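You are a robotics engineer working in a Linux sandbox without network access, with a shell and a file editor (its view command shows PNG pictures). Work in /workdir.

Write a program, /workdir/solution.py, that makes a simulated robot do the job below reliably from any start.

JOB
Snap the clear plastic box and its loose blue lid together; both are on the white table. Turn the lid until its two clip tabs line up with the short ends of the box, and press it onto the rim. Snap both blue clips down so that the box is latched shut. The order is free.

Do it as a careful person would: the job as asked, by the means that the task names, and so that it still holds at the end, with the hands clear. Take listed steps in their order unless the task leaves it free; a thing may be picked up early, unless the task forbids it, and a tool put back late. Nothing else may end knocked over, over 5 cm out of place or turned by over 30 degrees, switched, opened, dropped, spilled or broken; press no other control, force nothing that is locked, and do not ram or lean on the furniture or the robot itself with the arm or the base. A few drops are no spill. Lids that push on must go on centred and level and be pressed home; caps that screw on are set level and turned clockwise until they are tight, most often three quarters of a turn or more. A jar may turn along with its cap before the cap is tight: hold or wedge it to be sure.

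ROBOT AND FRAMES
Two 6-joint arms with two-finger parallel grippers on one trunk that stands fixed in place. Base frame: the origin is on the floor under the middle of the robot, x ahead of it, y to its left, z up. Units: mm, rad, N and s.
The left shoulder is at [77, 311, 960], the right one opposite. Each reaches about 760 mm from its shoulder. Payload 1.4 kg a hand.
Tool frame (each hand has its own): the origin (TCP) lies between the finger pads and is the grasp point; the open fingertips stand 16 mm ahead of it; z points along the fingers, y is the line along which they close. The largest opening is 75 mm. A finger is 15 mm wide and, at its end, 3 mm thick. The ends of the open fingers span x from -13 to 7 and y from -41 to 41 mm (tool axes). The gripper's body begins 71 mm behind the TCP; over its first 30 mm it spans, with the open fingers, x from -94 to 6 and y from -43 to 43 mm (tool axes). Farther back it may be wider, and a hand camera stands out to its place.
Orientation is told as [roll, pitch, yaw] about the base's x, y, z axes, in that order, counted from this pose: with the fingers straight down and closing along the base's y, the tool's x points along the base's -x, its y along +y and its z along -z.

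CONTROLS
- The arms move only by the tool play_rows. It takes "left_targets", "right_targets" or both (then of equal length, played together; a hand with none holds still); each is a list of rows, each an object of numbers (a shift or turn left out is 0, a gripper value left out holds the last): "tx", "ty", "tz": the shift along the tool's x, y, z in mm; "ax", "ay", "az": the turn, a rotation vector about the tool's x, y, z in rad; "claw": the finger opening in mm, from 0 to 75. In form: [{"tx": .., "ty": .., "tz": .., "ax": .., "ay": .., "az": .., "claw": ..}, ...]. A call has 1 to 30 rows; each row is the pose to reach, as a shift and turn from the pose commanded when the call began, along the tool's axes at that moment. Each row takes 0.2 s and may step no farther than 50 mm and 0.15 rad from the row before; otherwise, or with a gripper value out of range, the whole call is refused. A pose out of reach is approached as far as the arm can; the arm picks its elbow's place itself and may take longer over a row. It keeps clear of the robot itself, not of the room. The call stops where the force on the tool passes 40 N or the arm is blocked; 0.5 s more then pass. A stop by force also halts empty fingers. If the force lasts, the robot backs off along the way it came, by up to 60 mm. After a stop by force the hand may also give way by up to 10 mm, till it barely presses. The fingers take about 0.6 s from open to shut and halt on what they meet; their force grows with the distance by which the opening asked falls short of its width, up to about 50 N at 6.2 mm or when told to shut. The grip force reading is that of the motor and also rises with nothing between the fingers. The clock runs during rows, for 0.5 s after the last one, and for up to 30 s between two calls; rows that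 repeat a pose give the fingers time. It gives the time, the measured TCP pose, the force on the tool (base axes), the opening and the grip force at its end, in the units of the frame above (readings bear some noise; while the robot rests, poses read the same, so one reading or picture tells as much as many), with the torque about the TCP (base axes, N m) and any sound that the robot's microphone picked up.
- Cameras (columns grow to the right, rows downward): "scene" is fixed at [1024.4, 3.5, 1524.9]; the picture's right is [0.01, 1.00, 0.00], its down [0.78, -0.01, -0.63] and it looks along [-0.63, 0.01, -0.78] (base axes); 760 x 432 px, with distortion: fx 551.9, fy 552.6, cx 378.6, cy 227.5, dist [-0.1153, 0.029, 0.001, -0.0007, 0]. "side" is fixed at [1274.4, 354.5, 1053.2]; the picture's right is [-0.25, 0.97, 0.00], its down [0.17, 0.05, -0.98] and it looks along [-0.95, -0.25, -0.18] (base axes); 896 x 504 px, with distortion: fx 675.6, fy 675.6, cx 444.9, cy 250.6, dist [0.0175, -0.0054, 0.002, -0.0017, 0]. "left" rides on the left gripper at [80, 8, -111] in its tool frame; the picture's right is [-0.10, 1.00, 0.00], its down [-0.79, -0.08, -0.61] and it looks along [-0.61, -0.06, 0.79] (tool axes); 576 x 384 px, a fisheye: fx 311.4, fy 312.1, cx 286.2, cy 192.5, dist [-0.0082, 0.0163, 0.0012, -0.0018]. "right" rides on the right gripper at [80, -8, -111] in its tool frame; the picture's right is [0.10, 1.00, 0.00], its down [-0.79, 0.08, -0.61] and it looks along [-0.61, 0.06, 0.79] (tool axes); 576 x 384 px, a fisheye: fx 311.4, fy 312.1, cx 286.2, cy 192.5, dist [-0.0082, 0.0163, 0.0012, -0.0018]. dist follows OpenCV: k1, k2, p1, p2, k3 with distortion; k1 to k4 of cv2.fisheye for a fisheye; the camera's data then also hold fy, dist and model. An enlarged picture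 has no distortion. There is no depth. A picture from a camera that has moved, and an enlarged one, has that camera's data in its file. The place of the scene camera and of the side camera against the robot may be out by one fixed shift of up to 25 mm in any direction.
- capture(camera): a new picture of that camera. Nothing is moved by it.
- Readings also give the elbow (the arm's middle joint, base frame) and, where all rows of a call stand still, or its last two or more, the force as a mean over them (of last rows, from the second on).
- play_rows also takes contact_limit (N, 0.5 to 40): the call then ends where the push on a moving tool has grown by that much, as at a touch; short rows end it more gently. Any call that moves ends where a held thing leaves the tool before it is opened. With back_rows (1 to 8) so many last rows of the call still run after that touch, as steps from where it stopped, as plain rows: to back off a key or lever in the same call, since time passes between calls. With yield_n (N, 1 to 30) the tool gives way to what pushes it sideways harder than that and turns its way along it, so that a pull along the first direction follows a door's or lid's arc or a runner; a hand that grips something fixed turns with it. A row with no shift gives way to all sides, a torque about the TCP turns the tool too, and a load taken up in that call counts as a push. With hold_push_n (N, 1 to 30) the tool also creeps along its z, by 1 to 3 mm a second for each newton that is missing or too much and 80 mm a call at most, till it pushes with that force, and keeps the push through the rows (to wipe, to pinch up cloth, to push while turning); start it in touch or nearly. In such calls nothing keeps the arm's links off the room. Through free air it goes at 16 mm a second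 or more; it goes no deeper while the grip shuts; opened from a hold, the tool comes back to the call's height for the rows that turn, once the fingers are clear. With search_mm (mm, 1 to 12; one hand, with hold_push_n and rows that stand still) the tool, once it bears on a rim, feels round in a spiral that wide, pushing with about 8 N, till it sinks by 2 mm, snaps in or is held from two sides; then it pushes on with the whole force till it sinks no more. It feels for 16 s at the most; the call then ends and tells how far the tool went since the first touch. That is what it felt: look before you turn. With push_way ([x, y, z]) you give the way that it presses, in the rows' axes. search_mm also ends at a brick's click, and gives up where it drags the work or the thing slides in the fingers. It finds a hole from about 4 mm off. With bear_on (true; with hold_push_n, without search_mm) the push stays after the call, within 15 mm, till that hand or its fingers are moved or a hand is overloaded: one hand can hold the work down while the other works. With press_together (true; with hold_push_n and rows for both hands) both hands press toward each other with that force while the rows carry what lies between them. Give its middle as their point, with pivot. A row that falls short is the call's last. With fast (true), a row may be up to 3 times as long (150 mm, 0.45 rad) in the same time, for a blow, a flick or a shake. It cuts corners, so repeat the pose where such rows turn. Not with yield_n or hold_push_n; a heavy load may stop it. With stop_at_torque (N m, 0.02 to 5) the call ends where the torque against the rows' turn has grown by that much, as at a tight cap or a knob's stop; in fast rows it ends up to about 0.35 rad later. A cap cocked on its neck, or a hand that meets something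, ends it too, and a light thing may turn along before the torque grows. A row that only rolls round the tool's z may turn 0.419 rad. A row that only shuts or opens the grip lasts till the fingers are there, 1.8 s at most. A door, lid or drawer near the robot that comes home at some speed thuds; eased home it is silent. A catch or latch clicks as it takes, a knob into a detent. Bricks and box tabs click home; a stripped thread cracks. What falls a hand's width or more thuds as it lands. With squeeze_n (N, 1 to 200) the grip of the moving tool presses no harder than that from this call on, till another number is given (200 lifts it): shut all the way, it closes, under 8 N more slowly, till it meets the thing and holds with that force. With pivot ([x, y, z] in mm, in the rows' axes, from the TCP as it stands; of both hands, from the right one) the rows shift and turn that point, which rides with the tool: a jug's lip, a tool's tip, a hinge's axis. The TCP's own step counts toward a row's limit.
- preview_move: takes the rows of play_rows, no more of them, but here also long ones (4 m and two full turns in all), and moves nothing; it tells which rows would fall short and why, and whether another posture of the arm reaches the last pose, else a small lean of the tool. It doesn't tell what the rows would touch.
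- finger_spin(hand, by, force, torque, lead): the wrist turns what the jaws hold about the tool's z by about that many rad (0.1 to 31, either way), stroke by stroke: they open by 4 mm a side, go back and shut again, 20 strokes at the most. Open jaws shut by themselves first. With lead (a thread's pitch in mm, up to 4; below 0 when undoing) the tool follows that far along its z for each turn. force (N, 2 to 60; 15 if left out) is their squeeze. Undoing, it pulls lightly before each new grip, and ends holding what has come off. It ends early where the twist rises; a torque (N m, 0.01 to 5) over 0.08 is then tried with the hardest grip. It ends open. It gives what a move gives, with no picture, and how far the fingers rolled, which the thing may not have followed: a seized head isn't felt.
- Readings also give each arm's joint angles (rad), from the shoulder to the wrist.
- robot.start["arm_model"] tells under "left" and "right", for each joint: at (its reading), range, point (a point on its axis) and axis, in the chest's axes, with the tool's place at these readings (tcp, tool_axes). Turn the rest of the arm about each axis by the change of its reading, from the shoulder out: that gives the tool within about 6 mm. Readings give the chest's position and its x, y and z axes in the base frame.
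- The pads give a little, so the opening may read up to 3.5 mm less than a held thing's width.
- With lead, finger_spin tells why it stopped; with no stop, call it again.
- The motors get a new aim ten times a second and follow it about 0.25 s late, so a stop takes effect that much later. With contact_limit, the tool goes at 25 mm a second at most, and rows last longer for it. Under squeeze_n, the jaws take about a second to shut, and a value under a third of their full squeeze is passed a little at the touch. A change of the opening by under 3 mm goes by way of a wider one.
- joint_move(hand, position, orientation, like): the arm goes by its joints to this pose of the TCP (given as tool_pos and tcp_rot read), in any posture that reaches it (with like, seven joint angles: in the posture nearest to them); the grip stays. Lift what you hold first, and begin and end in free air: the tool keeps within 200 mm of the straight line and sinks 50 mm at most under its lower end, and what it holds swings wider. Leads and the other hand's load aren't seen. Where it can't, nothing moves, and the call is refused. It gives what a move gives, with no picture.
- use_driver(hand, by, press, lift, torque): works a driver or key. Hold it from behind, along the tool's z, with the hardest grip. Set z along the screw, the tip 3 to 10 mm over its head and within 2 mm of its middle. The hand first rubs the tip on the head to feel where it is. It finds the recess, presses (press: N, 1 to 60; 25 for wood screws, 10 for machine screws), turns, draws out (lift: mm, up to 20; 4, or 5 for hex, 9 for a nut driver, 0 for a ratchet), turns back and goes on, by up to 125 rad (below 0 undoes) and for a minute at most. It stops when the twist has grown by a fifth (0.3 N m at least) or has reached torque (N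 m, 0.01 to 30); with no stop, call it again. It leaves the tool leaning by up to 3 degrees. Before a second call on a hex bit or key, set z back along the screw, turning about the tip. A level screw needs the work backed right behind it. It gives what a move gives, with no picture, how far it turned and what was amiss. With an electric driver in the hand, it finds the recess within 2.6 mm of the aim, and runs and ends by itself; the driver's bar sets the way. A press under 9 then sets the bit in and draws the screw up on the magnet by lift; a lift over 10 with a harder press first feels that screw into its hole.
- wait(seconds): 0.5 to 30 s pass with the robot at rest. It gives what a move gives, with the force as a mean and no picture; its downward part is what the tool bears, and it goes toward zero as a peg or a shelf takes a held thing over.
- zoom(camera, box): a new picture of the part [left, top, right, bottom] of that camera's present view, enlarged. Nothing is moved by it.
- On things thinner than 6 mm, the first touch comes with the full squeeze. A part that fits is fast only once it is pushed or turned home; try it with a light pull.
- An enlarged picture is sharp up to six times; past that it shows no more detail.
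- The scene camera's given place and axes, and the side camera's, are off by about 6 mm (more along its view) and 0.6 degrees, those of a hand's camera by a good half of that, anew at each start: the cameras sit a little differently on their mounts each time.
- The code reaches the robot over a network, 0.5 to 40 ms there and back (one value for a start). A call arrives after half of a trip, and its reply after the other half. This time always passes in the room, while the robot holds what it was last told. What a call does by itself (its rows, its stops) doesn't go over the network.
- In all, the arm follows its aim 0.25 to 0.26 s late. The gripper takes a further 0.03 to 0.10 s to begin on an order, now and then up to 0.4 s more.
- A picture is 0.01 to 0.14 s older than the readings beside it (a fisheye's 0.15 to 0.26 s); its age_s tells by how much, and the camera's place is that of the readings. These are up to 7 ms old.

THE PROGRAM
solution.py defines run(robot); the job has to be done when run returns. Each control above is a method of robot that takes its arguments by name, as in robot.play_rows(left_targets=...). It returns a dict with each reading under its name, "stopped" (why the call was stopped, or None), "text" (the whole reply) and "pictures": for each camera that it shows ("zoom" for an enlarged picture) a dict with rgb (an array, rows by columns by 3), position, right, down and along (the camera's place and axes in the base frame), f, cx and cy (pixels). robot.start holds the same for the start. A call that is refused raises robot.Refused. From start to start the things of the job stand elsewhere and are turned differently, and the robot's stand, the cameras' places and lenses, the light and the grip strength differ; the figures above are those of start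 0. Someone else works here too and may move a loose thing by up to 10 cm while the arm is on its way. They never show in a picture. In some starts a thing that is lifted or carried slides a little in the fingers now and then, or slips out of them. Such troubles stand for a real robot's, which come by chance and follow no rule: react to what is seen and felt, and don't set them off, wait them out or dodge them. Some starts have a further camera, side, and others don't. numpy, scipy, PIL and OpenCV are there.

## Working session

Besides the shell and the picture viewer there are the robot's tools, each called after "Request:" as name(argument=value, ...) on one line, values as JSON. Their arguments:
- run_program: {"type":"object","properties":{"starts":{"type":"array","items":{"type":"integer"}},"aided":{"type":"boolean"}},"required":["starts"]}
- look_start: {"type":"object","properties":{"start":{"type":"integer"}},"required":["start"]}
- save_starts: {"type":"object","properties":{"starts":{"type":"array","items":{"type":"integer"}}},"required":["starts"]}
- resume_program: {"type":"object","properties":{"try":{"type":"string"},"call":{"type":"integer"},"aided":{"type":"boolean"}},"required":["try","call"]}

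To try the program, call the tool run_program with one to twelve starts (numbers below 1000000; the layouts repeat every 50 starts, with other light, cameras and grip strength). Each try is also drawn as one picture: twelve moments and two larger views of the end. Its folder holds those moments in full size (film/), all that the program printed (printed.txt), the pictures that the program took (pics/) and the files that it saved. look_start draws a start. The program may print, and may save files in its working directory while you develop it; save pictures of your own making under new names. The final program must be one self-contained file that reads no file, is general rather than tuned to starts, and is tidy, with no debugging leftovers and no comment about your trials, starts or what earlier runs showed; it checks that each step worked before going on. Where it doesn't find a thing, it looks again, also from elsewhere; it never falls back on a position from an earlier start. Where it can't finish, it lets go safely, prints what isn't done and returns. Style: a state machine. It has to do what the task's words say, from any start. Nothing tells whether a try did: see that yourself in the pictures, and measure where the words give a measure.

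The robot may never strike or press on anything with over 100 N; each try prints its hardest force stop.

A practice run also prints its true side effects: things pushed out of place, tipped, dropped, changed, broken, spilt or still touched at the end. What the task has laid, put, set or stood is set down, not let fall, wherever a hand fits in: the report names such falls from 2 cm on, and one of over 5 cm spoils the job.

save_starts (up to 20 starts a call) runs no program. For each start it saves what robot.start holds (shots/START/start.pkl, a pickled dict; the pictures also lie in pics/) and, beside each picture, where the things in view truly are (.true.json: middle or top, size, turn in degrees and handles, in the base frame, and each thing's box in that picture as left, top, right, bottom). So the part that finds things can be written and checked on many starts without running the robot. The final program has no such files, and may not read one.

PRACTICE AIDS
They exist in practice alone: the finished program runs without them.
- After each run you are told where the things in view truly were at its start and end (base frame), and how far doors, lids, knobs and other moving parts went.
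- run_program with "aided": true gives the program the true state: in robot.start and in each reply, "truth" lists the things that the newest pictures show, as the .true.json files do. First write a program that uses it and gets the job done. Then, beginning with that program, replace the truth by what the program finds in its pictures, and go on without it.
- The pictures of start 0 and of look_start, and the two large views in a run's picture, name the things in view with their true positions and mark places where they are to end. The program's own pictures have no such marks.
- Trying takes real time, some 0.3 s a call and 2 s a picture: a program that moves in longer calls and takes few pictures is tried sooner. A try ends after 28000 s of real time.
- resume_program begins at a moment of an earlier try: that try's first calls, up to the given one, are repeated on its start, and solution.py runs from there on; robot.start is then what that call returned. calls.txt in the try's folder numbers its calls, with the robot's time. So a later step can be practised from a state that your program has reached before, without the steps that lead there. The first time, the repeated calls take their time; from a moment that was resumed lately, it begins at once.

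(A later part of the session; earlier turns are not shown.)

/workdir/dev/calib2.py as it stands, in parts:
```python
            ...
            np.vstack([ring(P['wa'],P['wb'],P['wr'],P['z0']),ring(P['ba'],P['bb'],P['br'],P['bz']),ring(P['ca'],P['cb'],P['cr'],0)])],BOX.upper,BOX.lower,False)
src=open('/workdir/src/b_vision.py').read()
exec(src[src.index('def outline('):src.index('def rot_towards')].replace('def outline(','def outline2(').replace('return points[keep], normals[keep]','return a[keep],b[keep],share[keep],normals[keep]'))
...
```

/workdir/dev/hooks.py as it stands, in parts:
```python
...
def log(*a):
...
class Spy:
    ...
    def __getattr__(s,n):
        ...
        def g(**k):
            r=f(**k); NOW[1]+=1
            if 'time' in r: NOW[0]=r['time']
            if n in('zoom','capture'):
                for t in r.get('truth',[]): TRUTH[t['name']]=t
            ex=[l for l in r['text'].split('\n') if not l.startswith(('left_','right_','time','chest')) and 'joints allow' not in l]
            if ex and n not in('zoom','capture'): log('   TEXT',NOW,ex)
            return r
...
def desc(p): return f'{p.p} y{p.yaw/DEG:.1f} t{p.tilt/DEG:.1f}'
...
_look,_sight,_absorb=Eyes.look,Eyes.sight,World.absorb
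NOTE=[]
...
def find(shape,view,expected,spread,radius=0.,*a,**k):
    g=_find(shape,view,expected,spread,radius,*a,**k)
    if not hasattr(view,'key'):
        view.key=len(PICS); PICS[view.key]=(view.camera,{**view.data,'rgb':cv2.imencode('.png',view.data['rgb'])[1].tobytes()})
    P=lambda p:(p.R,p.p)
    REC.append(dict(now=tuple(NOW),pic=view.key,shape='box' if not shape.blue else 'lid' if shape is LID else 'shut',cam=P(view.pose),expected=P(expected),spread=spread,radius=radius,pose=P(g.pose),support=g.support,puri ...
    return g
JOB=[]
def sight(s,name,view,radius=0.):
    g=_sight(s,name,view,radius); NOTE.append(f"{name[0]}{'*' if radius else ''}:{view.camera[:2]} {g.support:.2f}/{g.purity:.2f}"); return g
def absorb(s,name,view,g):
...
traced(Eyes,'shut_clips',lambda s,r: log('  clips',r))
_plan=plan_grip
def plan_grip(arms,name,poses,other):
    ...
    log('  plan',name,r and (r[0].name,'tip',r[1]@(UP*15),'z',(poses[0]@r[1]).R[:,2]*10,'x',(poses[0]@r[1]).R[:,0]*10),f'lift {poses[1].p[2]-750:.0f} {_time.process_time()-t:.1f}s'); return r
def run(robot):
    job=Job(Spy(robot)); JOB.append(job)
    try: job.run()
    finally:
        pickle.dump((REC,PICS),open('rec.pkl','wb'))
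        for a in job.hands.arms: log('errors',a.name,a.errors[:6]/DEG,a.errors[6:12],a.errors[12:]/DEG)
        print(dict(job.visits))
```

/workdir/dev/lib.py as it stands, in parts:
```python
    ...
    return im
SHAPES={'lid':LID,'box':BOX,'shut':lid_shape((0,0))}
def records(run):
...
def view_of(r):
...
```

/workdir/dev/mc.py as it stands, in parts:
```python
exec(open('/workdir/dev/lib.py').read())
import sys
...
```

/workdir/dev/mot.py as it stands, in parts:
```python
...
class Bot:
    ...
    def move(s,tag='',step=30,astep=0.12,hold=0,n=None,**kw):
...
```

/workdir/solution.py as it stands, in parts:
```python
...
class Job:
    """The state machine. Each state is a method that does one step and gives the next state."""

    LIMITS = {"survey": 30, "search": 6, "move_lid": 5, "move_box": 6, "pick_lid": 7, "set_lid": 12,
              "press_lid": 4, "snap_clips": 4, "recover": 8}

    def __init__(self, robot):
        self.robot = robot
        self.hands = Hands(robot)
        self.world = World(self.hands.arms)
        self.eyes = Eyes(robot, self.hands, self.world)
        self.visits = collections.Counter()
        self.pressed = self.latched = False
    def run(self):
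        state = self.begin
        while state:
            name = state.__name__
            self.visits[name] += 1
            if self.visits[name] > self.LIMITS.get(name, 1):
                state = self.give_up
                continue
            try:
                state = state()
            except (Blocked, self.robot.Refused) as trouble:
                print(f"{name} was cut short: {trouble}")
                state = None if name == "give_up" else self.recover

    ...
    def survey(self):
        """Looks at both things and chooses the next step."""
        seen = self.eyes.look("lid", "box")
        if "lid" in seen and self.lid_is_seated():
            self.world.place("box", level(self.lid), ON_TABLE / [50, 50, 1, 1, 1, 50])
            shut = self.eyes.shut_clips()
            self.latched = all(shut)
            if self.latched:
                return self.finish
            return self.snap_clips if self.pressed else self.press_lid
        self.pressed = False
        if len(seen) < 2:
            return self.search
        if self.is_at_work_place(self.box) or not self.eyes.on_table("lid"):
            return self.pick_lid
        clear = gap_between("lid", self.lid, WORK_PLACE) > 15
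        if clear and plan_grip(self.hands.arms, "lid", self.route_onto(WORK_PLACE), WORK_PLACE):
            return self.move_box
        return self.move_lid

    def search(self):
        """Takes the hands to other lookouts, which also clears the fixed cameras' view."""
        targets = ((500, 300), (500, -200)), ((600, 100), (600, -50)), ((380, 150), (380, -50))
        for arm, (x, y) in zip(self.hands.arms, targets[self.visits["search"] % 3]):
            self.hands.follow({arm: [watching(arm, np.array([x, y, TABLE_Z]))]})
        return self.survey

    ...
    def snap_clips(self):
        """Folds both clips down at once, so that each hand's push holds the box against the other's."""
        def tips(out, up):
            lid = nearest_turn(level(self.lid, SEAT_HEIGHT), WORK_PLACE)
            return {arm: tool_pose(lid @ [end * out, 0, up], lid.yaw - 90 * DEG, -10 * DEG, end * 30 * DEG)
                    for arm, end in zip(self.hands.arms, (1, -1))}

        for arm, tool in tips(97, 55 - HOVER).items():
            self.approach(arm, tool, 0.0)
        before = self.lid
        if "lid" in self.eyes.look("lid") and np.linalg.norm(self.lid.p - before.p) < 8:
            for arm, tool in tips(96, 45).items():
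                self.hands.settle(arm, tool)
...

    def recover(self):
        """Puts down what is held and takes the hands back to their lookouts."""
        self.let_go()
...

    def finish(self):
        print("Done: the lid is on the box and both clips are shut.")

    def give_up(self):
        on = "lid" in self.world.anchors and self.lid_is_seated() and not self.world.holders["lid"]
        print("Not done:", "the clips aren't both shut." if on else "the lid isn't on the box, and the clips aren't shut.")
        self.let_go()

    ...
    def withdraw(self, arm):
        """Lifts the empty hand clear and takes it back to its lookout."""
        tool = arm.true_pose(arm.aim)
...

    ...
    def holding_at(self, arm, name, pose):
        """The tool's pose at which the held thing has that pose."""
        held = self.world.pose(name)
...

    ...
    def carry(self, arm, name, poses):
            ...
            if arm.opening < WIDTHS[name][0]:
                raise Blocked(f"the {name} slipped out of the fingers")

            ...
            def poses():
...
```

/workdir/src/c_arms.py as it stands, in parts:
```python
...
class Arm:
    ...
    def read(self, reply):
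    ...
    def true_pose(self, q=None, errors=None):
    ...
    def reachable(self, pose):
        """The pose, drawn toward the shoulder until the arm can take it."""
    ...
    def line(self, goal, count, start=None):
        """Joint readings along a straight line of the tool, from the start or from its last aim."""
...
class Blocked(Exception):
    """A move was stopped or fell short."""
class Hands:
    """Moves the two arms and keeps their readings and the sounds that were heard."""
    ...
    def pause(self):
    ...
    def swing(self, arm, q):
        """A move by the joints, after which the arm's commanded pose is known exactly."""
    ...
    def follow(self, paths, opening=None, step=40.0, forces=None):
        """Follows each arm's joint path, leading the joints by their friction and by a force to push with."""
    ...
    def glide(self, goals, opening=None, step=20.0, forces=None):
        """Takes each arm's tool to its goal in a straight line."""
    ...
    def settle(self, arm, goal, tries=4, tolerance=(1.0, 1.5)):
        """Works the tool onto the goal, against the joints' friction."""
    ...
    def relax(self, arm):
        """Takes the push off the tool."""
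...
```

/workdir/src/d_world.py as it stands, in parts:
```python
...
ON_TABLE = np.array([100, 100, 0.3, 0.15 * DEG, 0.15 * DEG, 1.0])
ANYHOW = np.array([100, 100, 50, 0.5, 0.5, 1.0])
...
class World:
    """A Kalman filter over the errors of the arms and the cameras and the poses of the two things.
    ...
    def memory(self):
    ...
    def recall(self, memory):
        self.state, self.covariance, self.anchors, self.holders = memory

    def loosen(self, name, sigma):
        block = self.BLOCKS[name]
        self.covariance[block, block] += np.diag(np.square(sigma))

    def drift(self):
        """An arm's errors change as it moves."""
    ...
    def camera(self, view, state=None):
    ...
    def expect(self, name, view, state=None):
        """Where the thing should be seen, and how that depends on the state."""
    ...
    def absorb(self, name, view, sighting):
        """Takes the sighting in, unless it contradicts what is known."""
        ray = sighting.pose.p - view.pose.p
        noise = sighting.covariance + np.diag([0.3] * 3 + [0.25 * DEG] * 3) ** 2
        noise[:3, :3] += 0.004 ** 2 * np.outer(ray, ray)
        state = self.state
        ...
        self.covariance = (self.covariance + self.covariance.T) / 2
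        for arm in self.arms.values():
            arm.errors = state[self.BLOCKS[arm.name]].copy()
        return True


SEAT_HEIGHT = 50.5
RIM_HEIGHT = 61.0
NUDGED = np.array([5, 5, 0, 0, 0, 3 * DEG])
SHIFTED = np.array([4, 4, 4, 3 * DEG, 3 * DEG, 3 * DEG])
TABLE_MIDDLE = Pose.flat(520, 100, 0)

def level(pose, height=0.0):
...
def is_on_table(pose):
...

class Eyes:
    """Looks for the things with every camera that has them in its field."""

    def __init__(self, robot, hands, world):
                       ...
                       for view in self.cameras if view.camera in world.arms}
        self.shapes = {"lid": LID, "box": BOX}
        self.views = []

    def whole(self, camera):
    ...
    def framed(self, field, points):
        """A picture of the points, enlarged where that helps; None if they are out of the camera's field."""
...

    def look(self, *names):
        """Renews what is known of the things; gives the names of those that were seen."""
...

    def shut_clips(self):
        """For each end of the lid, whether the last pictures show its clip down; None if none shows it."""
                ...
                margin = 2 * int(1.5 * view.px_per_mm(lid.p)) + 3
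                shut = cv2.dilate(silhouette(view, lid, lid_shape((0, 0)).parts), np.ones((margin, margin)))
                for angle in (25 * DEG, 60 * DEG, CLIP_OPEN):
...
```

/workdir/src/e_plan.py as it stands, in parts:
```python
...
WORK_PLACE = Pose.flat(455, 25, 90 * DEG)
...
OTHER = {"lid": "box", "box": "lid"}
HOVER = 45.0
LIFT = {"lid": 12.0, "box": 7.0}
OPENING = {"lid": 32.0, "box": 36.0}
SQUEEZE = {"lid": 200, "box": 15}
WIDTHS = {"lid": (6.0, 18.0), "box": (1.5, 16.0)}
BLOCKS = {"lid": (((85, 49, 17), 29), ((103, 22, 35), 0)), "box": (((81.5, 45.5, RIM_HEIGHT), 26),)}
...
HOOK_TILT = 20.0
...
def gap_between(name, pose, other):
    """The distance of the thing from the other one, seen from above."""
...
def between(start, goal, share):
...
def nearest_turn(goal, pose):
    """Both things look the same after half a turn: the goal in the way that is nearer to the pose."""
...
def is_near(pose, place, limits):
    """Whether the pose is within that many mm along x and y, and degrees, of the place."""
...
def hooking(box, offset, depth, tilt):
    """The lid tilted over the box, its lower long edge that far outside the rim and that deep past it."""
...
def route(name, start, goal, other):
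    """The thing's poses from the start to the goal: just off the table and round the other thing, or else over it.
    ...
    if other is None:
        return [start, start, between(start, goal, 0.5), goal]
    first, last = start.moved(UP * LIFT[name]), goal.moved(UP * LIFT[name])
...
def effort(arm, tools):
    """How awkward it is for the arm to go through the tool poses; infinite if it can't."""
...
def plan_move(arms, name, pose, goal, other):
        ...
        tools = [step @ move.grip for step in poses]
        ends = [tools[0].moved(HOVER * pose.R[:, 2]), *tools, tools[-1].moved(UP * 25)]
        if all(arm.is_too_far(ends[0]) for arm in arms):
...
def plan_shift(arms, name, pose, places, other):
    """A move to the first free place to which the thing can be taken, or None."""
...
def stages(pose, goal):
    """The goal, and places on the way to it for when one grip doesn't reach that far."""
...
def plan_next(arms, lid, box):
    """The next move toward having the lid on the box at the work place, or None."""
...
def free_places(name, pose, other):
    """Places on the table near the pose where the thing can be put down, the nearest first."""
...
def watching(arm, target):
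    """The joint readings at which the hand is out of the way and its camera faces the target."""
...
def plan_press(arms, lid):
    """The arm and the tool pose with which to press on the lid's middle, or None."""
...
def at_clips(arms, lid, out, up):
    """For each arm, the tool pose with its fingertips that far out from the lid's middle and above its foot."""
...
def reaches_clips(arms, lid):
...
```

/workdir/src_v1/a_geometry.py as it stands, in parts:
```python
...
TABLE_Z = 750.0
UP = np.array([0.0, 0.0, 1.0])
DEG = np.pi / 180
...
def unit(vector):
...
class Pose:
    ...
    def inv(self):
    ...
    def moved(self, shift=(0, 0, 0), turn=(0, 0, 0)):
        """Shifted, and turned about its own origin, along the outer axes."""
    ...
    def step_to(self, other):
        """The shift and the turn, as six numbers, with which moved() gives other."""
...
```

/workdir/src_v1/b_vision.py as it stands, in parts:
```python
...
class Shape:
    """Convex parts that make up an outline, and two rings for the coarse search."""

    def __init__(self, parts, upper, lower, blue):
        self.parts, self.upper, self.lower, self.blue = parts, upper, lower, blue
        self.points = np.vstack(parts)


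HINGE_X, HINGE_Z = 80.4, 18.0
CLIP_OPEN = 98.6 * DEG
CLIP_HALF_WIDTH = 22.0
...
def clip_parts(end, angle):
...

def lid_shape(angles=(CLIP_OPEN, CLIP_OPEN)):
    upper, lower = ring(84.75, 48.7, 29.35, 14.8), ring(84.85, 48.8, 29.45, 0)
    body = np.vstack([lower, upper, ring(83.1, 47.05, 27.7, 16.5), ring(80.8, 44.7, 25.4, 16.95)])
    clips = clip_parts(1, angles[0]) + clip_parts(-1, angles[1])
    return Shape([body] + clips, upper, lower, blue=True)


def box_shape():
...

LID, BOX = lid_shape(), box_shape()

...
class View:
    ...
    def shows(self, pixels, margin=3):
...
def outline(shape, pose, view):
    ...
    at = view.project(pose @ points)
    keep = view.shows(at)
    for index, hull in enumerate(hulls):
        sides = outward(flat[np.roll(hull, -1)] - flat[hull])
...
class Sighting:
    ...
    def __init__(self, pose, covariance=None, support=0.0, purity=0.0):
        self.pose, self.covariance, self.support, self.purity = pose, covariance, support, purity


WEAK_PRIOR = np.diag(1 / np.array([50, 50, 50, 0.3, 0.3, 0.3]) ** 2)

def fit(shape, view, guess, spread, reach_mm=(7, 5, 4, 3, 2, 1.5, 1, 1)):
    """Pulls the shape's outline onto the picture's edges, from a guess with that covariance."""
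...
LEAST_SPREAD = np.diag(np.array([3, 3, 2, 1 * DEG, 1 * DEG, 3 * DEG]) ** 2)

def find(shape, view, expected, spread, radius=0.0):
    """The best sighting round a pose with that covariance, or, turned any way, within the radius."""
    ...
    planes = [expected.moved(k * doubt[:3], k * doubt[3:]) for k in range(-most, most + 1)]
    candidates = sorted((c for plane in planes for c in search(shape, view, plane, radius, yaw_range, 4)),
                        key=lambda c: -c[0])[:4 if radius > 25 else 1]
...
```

```bash
cd /workdir; python3 - <<'E'
def sub(f,a,b,n=1):
    s=open(f).read(); assert a in s,(f,a); open(f,'w').write(s.replace(a,b,n))
v='src/b_vision.py'
sub(v,'''    """Convex parts that make up an outline, and two rings for the coarse search."""

    def __init__(self, parts, upper, lower, blue):
        self.parts, self.upper, self.lower, self.blue = parts, upper, lower, blue
        self.points = np.vstack(parts)
''','''    """Convex parts that make up an outline, and two rings for the coarse search.

    Screens are parts of uncertain form: they hide the outline but add nothing to it."""

    def __init__(self, parts, upper, lower, blue, screens=()):
        self.parts, self.upper, self.lower, self.blue = parts + list(screens), upper, lower, blue
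        self.certain = len(parts)
        self.points = np.vstack(self.parts)
''')
sub(v,'''def lid_shape(angles=(CLIP_OPEN, CLIP_OPEN)):
''','''def lid_shape(angle=None):
    """The lid with both clips at that angle, or at any."""
''')
sub(v,'''    clips = clip_parts(1, angles[0]) + clip_parts(-1, angles[1])
    return Shape([body] + clips, upper, lower, blue=True)
''','''    if angle is not None:
        return Shape([body] + clip_parts(1, angle) + clip_parts(-1, angle), upper, lower, blue=True)
    sweeps = [np.vstack([part * [1, 1.06, 1] for share in (0, 0.5, 1) for part in clip_parts(end, share * CLIP_OPEN)])
              for end in (1, -1)]
    return Shape([body], upper, lower, blue=True, screens=sweeps)
''')
sub(v,'LID, BOX = lid_shape(), box_shape()','OPEN_LID, SHUT_LID, ANY_LID, BOX = lid_shape(CLIP_OPEN), lid_shape(0.0), lid_shape(), box_shape()')
sub(v,'    keep = view.shows(at)\n','    keep = view.shows(at) & (owner < shape.certain)\n')
sub(v,'''        self.pose, self.covariance, self.support, self.purity = pose, covariance, support, purity
''','''        self.pose, self.covariance, self.support, self.purity = pose, covariance, support, purity
        self.is_fair = support > 0.22 and purity > 0.75
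        self.is_plain = support > 0.36 and purity > 0.84
''')
s=open(v).read(); a=s.index('    candidates = sorted((c for plane in planes')
s=s[:a]+'''    sightings = search_and_fit(shape, view, planes, spread, radius, yaw_range, 4 if radius > 25 else 1)
    sightings.append(fit(shape, view, expected, spread + LEAST_SPREAD / 4, (3, 2, 1.5, 1, 1)))
    return best_of(sightings)


'''
s=s.replace('''def find(shape''','''def search_and_fit(shape, view, planes, spread, radius, yaw_range, count):
    candidates = sorted((c for plane in planes for c in search(shape, view, plane, radius, yaw_range, 4)),
                        key=lambda c: -c[0])
    return [fit(shape, view, pose, spread + LEAST_SPREAD) for _, pose in candidates[:count]]


def best_of(sightings):
    return max(sightings, key=lambda sighting: sighting.support * sighting.purity)


def find(shape''')
open(v,'w').write(s)

d='src/d_world.py'
sub(d,'''        noise = sighting.covariance + np.diag([0.3] * 3 + [0.25 * DEG] * 3) ** 2
''','''        noise = sighting.covariance * max(1.0, 10 * (1 - sighting.purity)) ** 2
        noise += np.diag([0.3] * 3 + [0.25 * DEG] * 3) ** 2
''')
s=open(d).read()
a=s.index('    def look(self'); b=s.index('    def shut_clips')
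s=s[:a]+'''    def look(self):
        """Renews what is known of the two things; gives the names of those that were seen."""
        self.hands.pause()
        self.world.drift()
        known = [self.world.pose(name) @ self.shapes[name].points for name in self.world.anchors]
        close = [view for field in self.cameras if known and (view := self.framed(field, np.vstack(known)))]
        wide, seen = [], set()
        for name in ("lid", "box"):
            held = self.world.holders.get(name)
            if "lid" in seen and is_seated(self.world.pose("lid")) and not self.world.holders["lid"]:
                self.world.place("box", level(self.world.pose("lid")), ON_TABLE)
                seen.add("box")
            elif name in self.world.anchors and self.confirm(name, close):
                seen.add(name)
            elif not held:
                wide = wide or [self.whole(field.camera) for field in self.cameras]
                if self.seek(name, wide):
                    seen.add(name)
        self.views = wide or close
        return seen

    def sight(self, name, view, doubt=0.0, radius=0.0):
        view.pose = self.world.camera(view)
        expected, slope = self.world.expect(name, view)
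        spread = slope @ self.world.covariance @ slope.T + np.diag(np.square(doubt * SHIFTED))
        return find(self.shapes[name], view, expected, spread, radius)

    def confirm(self, name, views, seen=False):
        """Looks for the thing close to where it should be.

        A plain sighting that surprises is put down to the thing, or to the camera if another one agreed."""
        for view in views:
            sighting = self.sight(name, view)
            if sighting.purity < 0.84:
                wider = self.sight(name, view, doubt=2.5)
                sighting = wider if wider.is_plain else sighting
            if sighting.is_fair and self.world.absorb(name, view, sighting):
                seen = True
            elif sighting.is_plain:
                before = self.world.memory()
                for scale in (1, 2, 4):
                    if seen:
                        self.world.loosen(view.camera, scale * self.world.sigma[World.BLOCKS[view.camera]] / 8)
                    else:
                        self.world.loosen(name, scale * (NUDGED if self.is_flat(name) else SHIFTED))
                    if self.world.absorb(name, view, sighting):
                        seen = True
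                        break
                else:
                    self.world.recall(before)
        return seen

    def is_flat(self, name):
        return not self.world.holders[name] and is_on_table(self.world.pose(name))

    def seek(self, name, views):
        """Looks for the thing all over the table, and then for the lid at any slant on or against the box."""
        before = self.world.memory()
        for view in views:
            self.world.place(name, TABLE_MIDDLE, ON_TABLE * [0, 0, 1, 1, 1, 0])
            sighting = self.sight(name, view, radius=330)
            self.world.place(name, level(sighting.pose), ON_TABLE)
            if sighting.is_plain and self.world.absorb(name, view, sighting):
                return self.confirm(name, [other for other in views if other is not view], seen=True)
        if name == "lid" and "box" in self.world.anchors:
            middle = level(self.world.pose("box"), 45)
            planes = [middle] + [middle.moved(turn=tilt * DEG * np.array([np.cos(angle), np.sin(angle), 0]))
                                 for tilt in (18, 36, 54, 72) for angle in np.arange(0, 360, 45) * DEG + middle.yaw]
            for view in views:
                view.pose = self.world.camera(view)
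                sighting = best_of(search_and_fit(self.shapes[name], view, planes, SLANTED, 150, np.pi, 10))
                self.world.place(name, sighting.pose, ANYHOW)
                if (sighting.is_plain and self.world.absorb(name, view, sighting)
                        and self.confirm(name, [other for other in views if other is not view])):
                    return True
        self.world.recall(before)
        return False

'''+s[b:]
s=s.replace('lid_shape((0, 0)).parts','SHUT_LID.parts').replace('"lid": LID,','"lid": OPEN_LID,')
s=s.replace('''TABLE_MIDDLE =''','''SLANTED = np.diag(np.array([20, 20, 20, 10 * DEG, 10 * DEG, 10 * DEG]) ** 2)
TABLE_MIDDLE =''')
s=s.replace('''class Eyes:''','''def is_seated(lid, slack=1.0):
    return abs(lid.p[2] - TABLE_Z - SEAT_HEIGHT) < 2.2 * slack and lid.tilt < 1.6 * DEG * slack


class Eyes:''')
s=s.replace('''        self.state, self.covariance, self.anchors, self.holders = memory
''','''        self.state, self.covariance, self.anchors, self.holders = memory
        self.calibrate()

    def calibrate(self):
        for arm in self.arms.values():
            arm.errors = self.state[self.BLOCKS[arm.name]].copy()
''').replace('''        for arm in self.arms.values():
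            arm.errors = state[self.BLOCKS[arm.name]].copy()
        return True''','''        self.calibrate()
        return True''')
open(d,'w').write(s)
sub('src/e_plan.py','return [start, start, between(start, goal, 0.5), goal]','return [start, start, between(start, goal, 0.5), goal, goal]')
sub('src/e_plan.py','ends = [tools[0].moved(HOVER * pose.R[:, 2])','ends = [tools[0].moved(HOVER * poses[0].R[:, 2])')
E
cat > src/f_job.py <<'E'
# ---------------------------------------------------------------- the job

class Job:
    """The state machine. Each state is a method that does one step and gives the next state."""

    LIMITS = {"survey": 50, "search": 8, "shift": 16, "pick_lid": 12, "set_lid": 14,
              "press_lid": 5, "snap_clips": 5, "recover": 16}

    def __init__(self, robot):
        self.robot = robot
        self.hands = Hands(robot)
        self.arms = self.hands.arms
        self.world = World(self.arms)
        self.eyes = Eyes(robot, self.hands, self.world)
        self.visits = collections.Counter()
        self.move = None
        self.pressed = False

    def run(self):
        state = self.begin
        while state:
            name = state.__name__
            self.visits[name] += 1
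            if self.visits[name] > self.LIMITS.get(name, 1):
                state = self.give_up
                continue
            try:
                state = state()
            except (Blocked, self.robot.Refused) as trouble:
                print(f"{name} was cut short: {trouble}")
                state = None if name == "give_up" else self.recover

    @property
    def lid(self):
        return self.world.pose("lid")

    @property
    def box(self):
        return self.world.pose("box")

    # ---- states

    def begin(self):
        self.eyes.look()
        for arm in self.arms:
            self.hands.swing(arm, watching(arm, WORK_PLACE.p))
        return self.survey

    def survey(self):
        """Looks at both things and chooses the next step."""
        if len(self.eyes.look()) < 2:
            return self.search
        if not is_seated(self.lid):
            self.pressed = False
            self.move = plan_next(self.arms, self.lid, self.box)
            if self.move and self.move.goal.p[2] > TABLE_Z + 1:
                return self.pick_lid
        elif self.clips_are_shut():
            return self.finish
        elif reaches_clips(self.arms, self.lid) and plan_press(self.arms, self.lid):
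            return self.snap_clips if self.pressed else self.press_lid
        else:
            self.move = plan_shift(self.arms, "lid", self.lid, stages(self.lid, level(WORK_PLACE, SEAT_HEIGHT)), None)
        return self.shift if self.move else self.search

    def search(self):
        """Takes the hands to other lookouts, which also clears the fixed cameras' view."""
        targets = ((500, 100), (500, -50)), ((500, 300), (500, -200)), ((650, 150), (650, -100)), ((380, 150), (380, -50))
        for arm, (x, y) in zip(self.arms, targets[self.visits["search"] % len(targets)]):
            self.hands.follow({arm: [watching(arm, np.array([x, y, TABLE_Z]))]})
        if self.visits["search"] > 1:
            self.eyes.shapes["lid"] = ANY_LID
        return self.survey

    def shift(self):
        """Moves the lid out of the way, or the box to where both hands reach its ends."""
        if self.take_hold():
            self.carry_toward(self.move.goal)
            self.put_down(self.move.name, self.move.goal.p[2] - TABLE_Z)
        return self.survey

    def pick_lid(self):
        """Picks the lid up and turns it, over the box, until its clips face the box's short ends."""
        if not self.take_hold():
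            return self.survey
        self.carry_toward(level(nearest_turn(self.box, self.move.goal), SEAT_HEIGHT))
        return self.set_lid

    def set_lid(self):
        """Hooks the lid's long edge over the box's and draws it tight, which lines the two up, and lowers the rest."""
        arm, before = self.world.holders["lid"], self.box

        def tool(offset, depth, tilt):
            return self.holding_at("lid", hooking(nearest_turn(self.box, self.lid), offset, depth, tilt))

        if effort(arm, [tool(10, -12, HOOK_TILT), tool(-11, 11.5, 0)]) == np.inf:
            return self.recover
        self.hands.glide({arm: tool(10, -12, HOOK_TILT)}, step=14)
        if len(self.eyes.look()) < 2:
            return self.recover
        if not is_near(self.box, before, (12, 12, 8)):
            return self.set_lid
        self.hands.sounds.clear()
        for offset, depth in ((10, -4), (10, 7), (2, 7), (-6, 7)):
            self.hands.glide({arm: tool(offset, depth, HOOK_TILT)}, step=3)
            self.hands.settle(arm, tool(offset, depth, HOOK_TILT), 3, (1.5 if offset > 0 else 3, 1.5))
        for offset, depth, tilt in ((-8, 8, 10), (-10, 9, 4), (-11, 11.5, 0)):
            self.hands.glide({arm: tool(offset, depth, tilt)}, step=3)
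        self.world.loosen("lid", SHIFTED / 2)
        self.world.place("box", level(self.lid), ON_TABLE / [10, 10, 1, 1, 1, 20])
        if "lid" in self.eyes.look() and is_seated(self.lid, slack=1.8) and is_near(self.box, self.lid, (8, 8, 5)):
            self.release("lid", self.lid, SHIFTED)
            return self.survey
        self.hands.glide({arm: arm.true_pose().moved(UP * 25)}, step=6)
        return self.set_lid

    def press_lid(self):
        """Presses on the lid's middle with the shut fingers until it is home."""
        arm, tool = plan_press(self.arms, self.lid)
        middle = self.lid.p
        if self.hover({arm: tool.moved(UP * HOVER)}, 0.0, "lid"):
            tool = tool.moved(self.lid.p - middle)
            self.hands.glide({arm: tool.moved(UP * 12)}, step=8)
            self.hands.settle(arm, tool.moved(UP * 12), 3, (1.5, 4))
            self.hands.glide({arm: tool}, step=4)
            for force in (7.0, 14.0, 20.0):
                self.hands.glide({arm: tool}, forces={arm: -force * UP})
                if "snap" in self.hands.sounds and force > 10:
                    break
            self.pressed = True
            self.hands.glide({arm: tool})
            self.withdraw(arm)
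            self.world.loosen("lid", NUDGED)
        return self.survey

    def snap_clips(self):
        """Folds both clips down at once, so that each hand's push holds the box against the other's."""
        def tips(out, up):
            return at_clips(self.arms, self.lid, out, up)

        if self.hover(tips(97, 55), 0.0, "lid"):
            for arm, tool in tips(96, 45).items():
                self.hands.settle(arm, tool)
            self.eyes.shapes["lid"] = ANY_LID
            self.hands.glide(tips(96, 10), step=5)
            self.hands.glide(tips(93, 4), step=3)
            inward = {arm: 8 * unit((self.lid.p - tool.p) * [1, 1, 0]) for arm, tool in tips(88, 3).items()}
            self.hands.glide(tips(87, 3), step=1.5, forces=inward)
            self.hands.glide(tips(92, 4), step=2)
            self.hands.glide(tips(110, 10), step=6)
            self.world.loosen("lid", NUDGED)
            for arm in self.arms:
                self.withdraw(arm)
        return self.survey

    def recover(self):
        """Puts down what is held and takes the hands back to their lookouts."""
        self.let_go()
        return self.survey

    def finish(self):
        print("Done: the lid is on the box and both clips are shut.")

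    def give_up(self):
        on = "lid" in self.world.anchors and is_seated(self.lid)
        print("Not done:", "the clips aren't both shut." if on else "the lid isn't on the box, and the clips aren't shut.")
        self.let_go()

    # ---- steps that the states share

    def clips_are_shut(self):
        """Goes by the pictures, and by the clicks for a clip that none of them shows."""
        heard = self.hands.sounds.count("click") >= 2
        return all(heard if shut is None else shut for shut in self.eyes.shut_clips())

    def hover(self, tools, opening, name):
        """Takes the hands to the tool poses and looks again; withdraws them unless the things have stayed put."""
        before = self.lid, self.box
        for arm, tool in tools.items():
            above = tool.moved(UP * max(20, TABLE_Z + 140 - tool.p[2]))
            self.hands.follow({arm: [arm.reachable(above)]}, opening, 70)
            self.hands.glide({arm: tool}, opening)
        if name in self.eyes.look() and all(is_near(now, then, (20, 20, 8)) for now, then in zip((self.lid, self.box), before)):
            return True
        for arm in tools:
            self.withdraw(arm)
        return False

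    def withdraw(self, arm, way=UP):
        """Lifts the empty hand clear and takes it back to its lookout."""
        lookout, tool = watching(arm, WORK_PLACE.p), arm.true_pose(arm.aim)
        if np.linalg.norm(arm.true_pose(lookout).p - tool.p) > 60:
            self.hands.follow({arm: arm.line(tool.moved(way * 25), 3)})
            self.hands.follow({arm: [arm.reachable(tool.moved(UP * max(50, TABLE_Z + 150 - tool.p[2])))]})
        self.hands.follow({arm: [lookout]}, 75.0, 70)

    def take_hold(self):
        """Pinches the thing of the planned move and lifts it a little; gives whether it is held."""
        name, arm, start, _, grip, tipping = self.move
        out = (start @ tipping).R[:, 2]
        if not self.hover({arm: (start @ tipping @ grip).moved(HOVER * out)}, OPENING[name], name):
            return False
        pose = nearest_turn(self.world.pose(name), start)
        tool = pose @ tipping @ grip
        self.hands.glide({arm: tool.moved(30 * out)}, step=8)
        self.hands.settle(arm, tool.moved(30 * out), 3, (1.5, 4))
        self.hands.glide({arm: tool}, step=5)
        if name == "lid" and is_on_table(pose):
            self.hands.glide({arm: tool.moved(-UP)}, forces={arm: -2.5 * UP})
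        elif name == "lid":
            self.hands.settle(arm, tool, 4, (2.0, 1.0))
        self.hands.grip(arm, 0.0, squeeze_n=SQUEEZE[name])
        self.world.place(name, pose @ tipping, SHIFTED + tipping.tilt / 3 * np.array([0, 0, 0, 1, 1, 0]), holder=arm)
        if not WIDTHS[name][0] < arm.opening < WIDTHS[name][1]:
            self.release(name, pose, ON_TABLE if is_on_table(pose) else 3 * SHIFTED, out)
            return False
        if not is_seated(pose):
            self.hands.glide({arm: arm.true_pose().moved(UP * LIFT[name])}, step=6)
        if name not in self.eyes.look():
            raise Blocked(f"the {name} isn't seen in the hand")
        return True

    def holding_at(self, name, pose):
        """The tool's pose at which the held thing has that pose."""
        return pose @ self.world.pose(name).inv() @ self.world.holders[name].true_pose()

    def way_to(self, name, goal):
        """The tool's poses that take the held thing to just over the goal."""
        pose = self.world.pose(name)
        other = None if is_seated(pose, slack=2.0) else self.world.pose(OTHER[name])
        return [self.holding_at(name, step) for step in route(name, pose, goal, other)[2:-1]]

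    def carry_toward(self, goal, name=None):
        name = name or self.move.name
        arm = self.world.holders[name]
        for tool in self.way_to(name, goal):
            self.hands.glide({arm: tool}, step=14)
            if arm.opening < WIDTHS[name][0]:
                raise Blocked(f"the {name} slipped out of the fingers")

    def put_down(self, name, height):
        """Lowers the held thing to that height over the table and lets go of it."""
        arm, place = self.world.holders[name], level(self.world.pose(name), height)
        self.hands.glide({arm: self.holding_at(name, place.moved(-UP))}, step=6, forces={arm: -1.5 * UP})
        self.release(name, place, 3 * SHIFTED if height > 1 else ON_TABLE / [5, 5, 1, 1, 1, 8])

    def put_away(self, name):
        """Puts the held thing down on the nearest free place; a lid stays on the box if it fits or there is none."""
        pose, other = self.world.pose(name), self.world.pose(OTHER[name])
        over_box = name == "lid" and gap_between(name, pose, other) == 0
        if over_box and is_seated(pose, slack=2.0):
            return self.put_down(name, SEAT_HEIGHT)
        for place in free_places(name, pose, other):
            if effort(self.world.holders[name], self.way_to(name, place) + [self.holding_at(name, place)]) < np.inf:
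                self.carry_toward(place, name)
                return self.put_down(name, 0.0)
        return self.put_down(name, RIM_HEIGHT if over_box else 0.0)

    def release(self, name, pose, sigma, way=UP):
        arm = self.world.holders[name]
        self.hands.relax(arm)
        self.hands.grip(arm, OPENING[name] - 6)
        self.world.place(name, pose, sigma)
        self.withdraw(arm, way)

    def let_go(self):
        for name, arm in list(self.world.holders.items()):
            if arm:
                self.hands.pause()
                if arm.opening > WIDTHS[name][0]:
                    self.put_away(name)
                else:
                    self.world.place(name, level(self.world.pose(name)), ON_TABLE)
        for arm in self.arms:
            self.withdraw(arm)
            self.hands.swing(arm, arm.aim)


def run(robot):
    Job(robot).run()
E
python3 - <<'E'
s=open('/workdir/dev/hooks.py').read()
s=s.replace("'lid' if shape is LID else 'shut'","'lid' if shape is OPEN_LID else 'any'")
s=s.replace('''def sight(s,name,view,radius=0.):
    g=_sight(s,name,view,radius); NOTE.append(f"{name[0]}{'*' if radius else ''}''','''def sight(s,name,view,doubt=0.,radius=0.):
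    g=_sight(s,name,view,doubt,radius); NOTE.append(f"{name[0]}{'*' if radius else '+' if doubt else ''}''')
a=s.index('_plan=plan_grip'); b=s.index('def run(robot)')
s=s[:a]+'''_take=Job.take_hold
def take_hold(s):
    m=s.move; t=m.start@m.tipping@m.grip
    log('  move',m.name,m.arm.name,'->',desc(m.goal),'tip',m.grip@(UP*15),'z',t.R[:,2]*10,f'tipping {m.tipping.tilt/DEG:.0f}')
    return _take(s)
Job.take_hold=take_hold
'''+s[b:]
s=s.replace("if ex and n not in","ex=[l for l in ex if not l.startswith('stops so far')]\n            if ex and n not in")
s=s.replace("print(dict(job.visits))","print(' '.join(f'{k[:4]}{v}' for k,v in job.visits.items() if k not in('begin','finish')))")
open('/workdir/dev/hooks.py','w').write(s)
s=open('/workdir/dev/lib.py').read()
s=s.replace("SHAPES={'lid':LID,'box':BOX,'shut':lid_shape((0,0))}","SHAPES={'lid':OPEN_LID,'box':BOX,'shut':ANY_LID,'any':ANY_LID}")
open('/workdir/dev/lib.py','w').write(s)
E
python3 --version; cat > /tmp/t.py <<'E'
exec(open('/workdir/dev/lib.py').read())
for run in('026_start2','026_start11','026_start5'):
  for r in records(run):
    if r['shape']=='shut':
        g=find(ANY_LID,view_of(r),r['expected'],r['spread'],r['radius'])
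        print(run,r['camera'],f"{r['support']:.2f}/{r['purity']:.2f} -> {g.support:.2f}/{g.purity:.2f}",r['pose'].step_to(g.pose)[:3])
E
python3 /tmp/t.py; dev/mk.sh dev; python3 -c "import solution"
```

```text
Python 3.13.15
026_start2 scene 0.90/0.98 -> 0.49/0.99 [3.48 1.55 2.81]
026_start2 side 1.12/0.98 -> 0.60/0.99 [0.05 0.1  0.05]
026_start2 right 1.12/0.98 -> 0.56/1.00 [-0.64 -1.09  0.45]
026_start2 left 1.11/1.00 -> 0.57/1.00 [-1.6   2.17  1.05]
026_start11 scene 1.09/0.97 -> 0.64/0.99 [0.42 0.6  0.96]
026_start11 side 0.92/0.90 -> 0.58/0.95 [1.24 0.03 0.41]
026_start11 right 1.11/0.98 -> 0.57/1.00 [-1.29 -2.09  0.87]
026_start11 left 1.08/0.97 -> 0.57/1.00 [-1.02  1.19  0.64]
026_start5 scene 1.09/0.97 -> 0.65/1.00 [0.89 0.73 1.64]
026_start5 side 1.11/0.94 -> 0.58/0.92 [-0.   -0.01  0.01]
026_start5 right 1.09/0.96 -> 0.56/1.00 [-0.69 -1.13  0.47]
026_start5 left 1.09/0.97 -> 0.57/1.00 [-1.88  2.22  1.25]
```

```bash
cd /workdir && ls && wc -l src/*.py && cat dev/mk.sh
```

```text
dev
pics
runs
shots
solution.py
src
src_v0
src_v1
start0
   67 src/a_geometry.py
  351 src/b_vision.py
  227 src/c_arms.py
  257 src/d_world.py
  238 src/e_plan.py
  280 src/f_job.py
 1420 total
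#!/bin/bash
# mk.sh dev [extra.py] -> solution.py with logging hooks ; mk.sh final -> clean solution.py
cd /workdir
if [ "$1" = final ]; then cat src/[a-f]_*.py > solution.py; else cat src/[a-f]_*.py dev/hooks.py $2 > solution.py; fi
```

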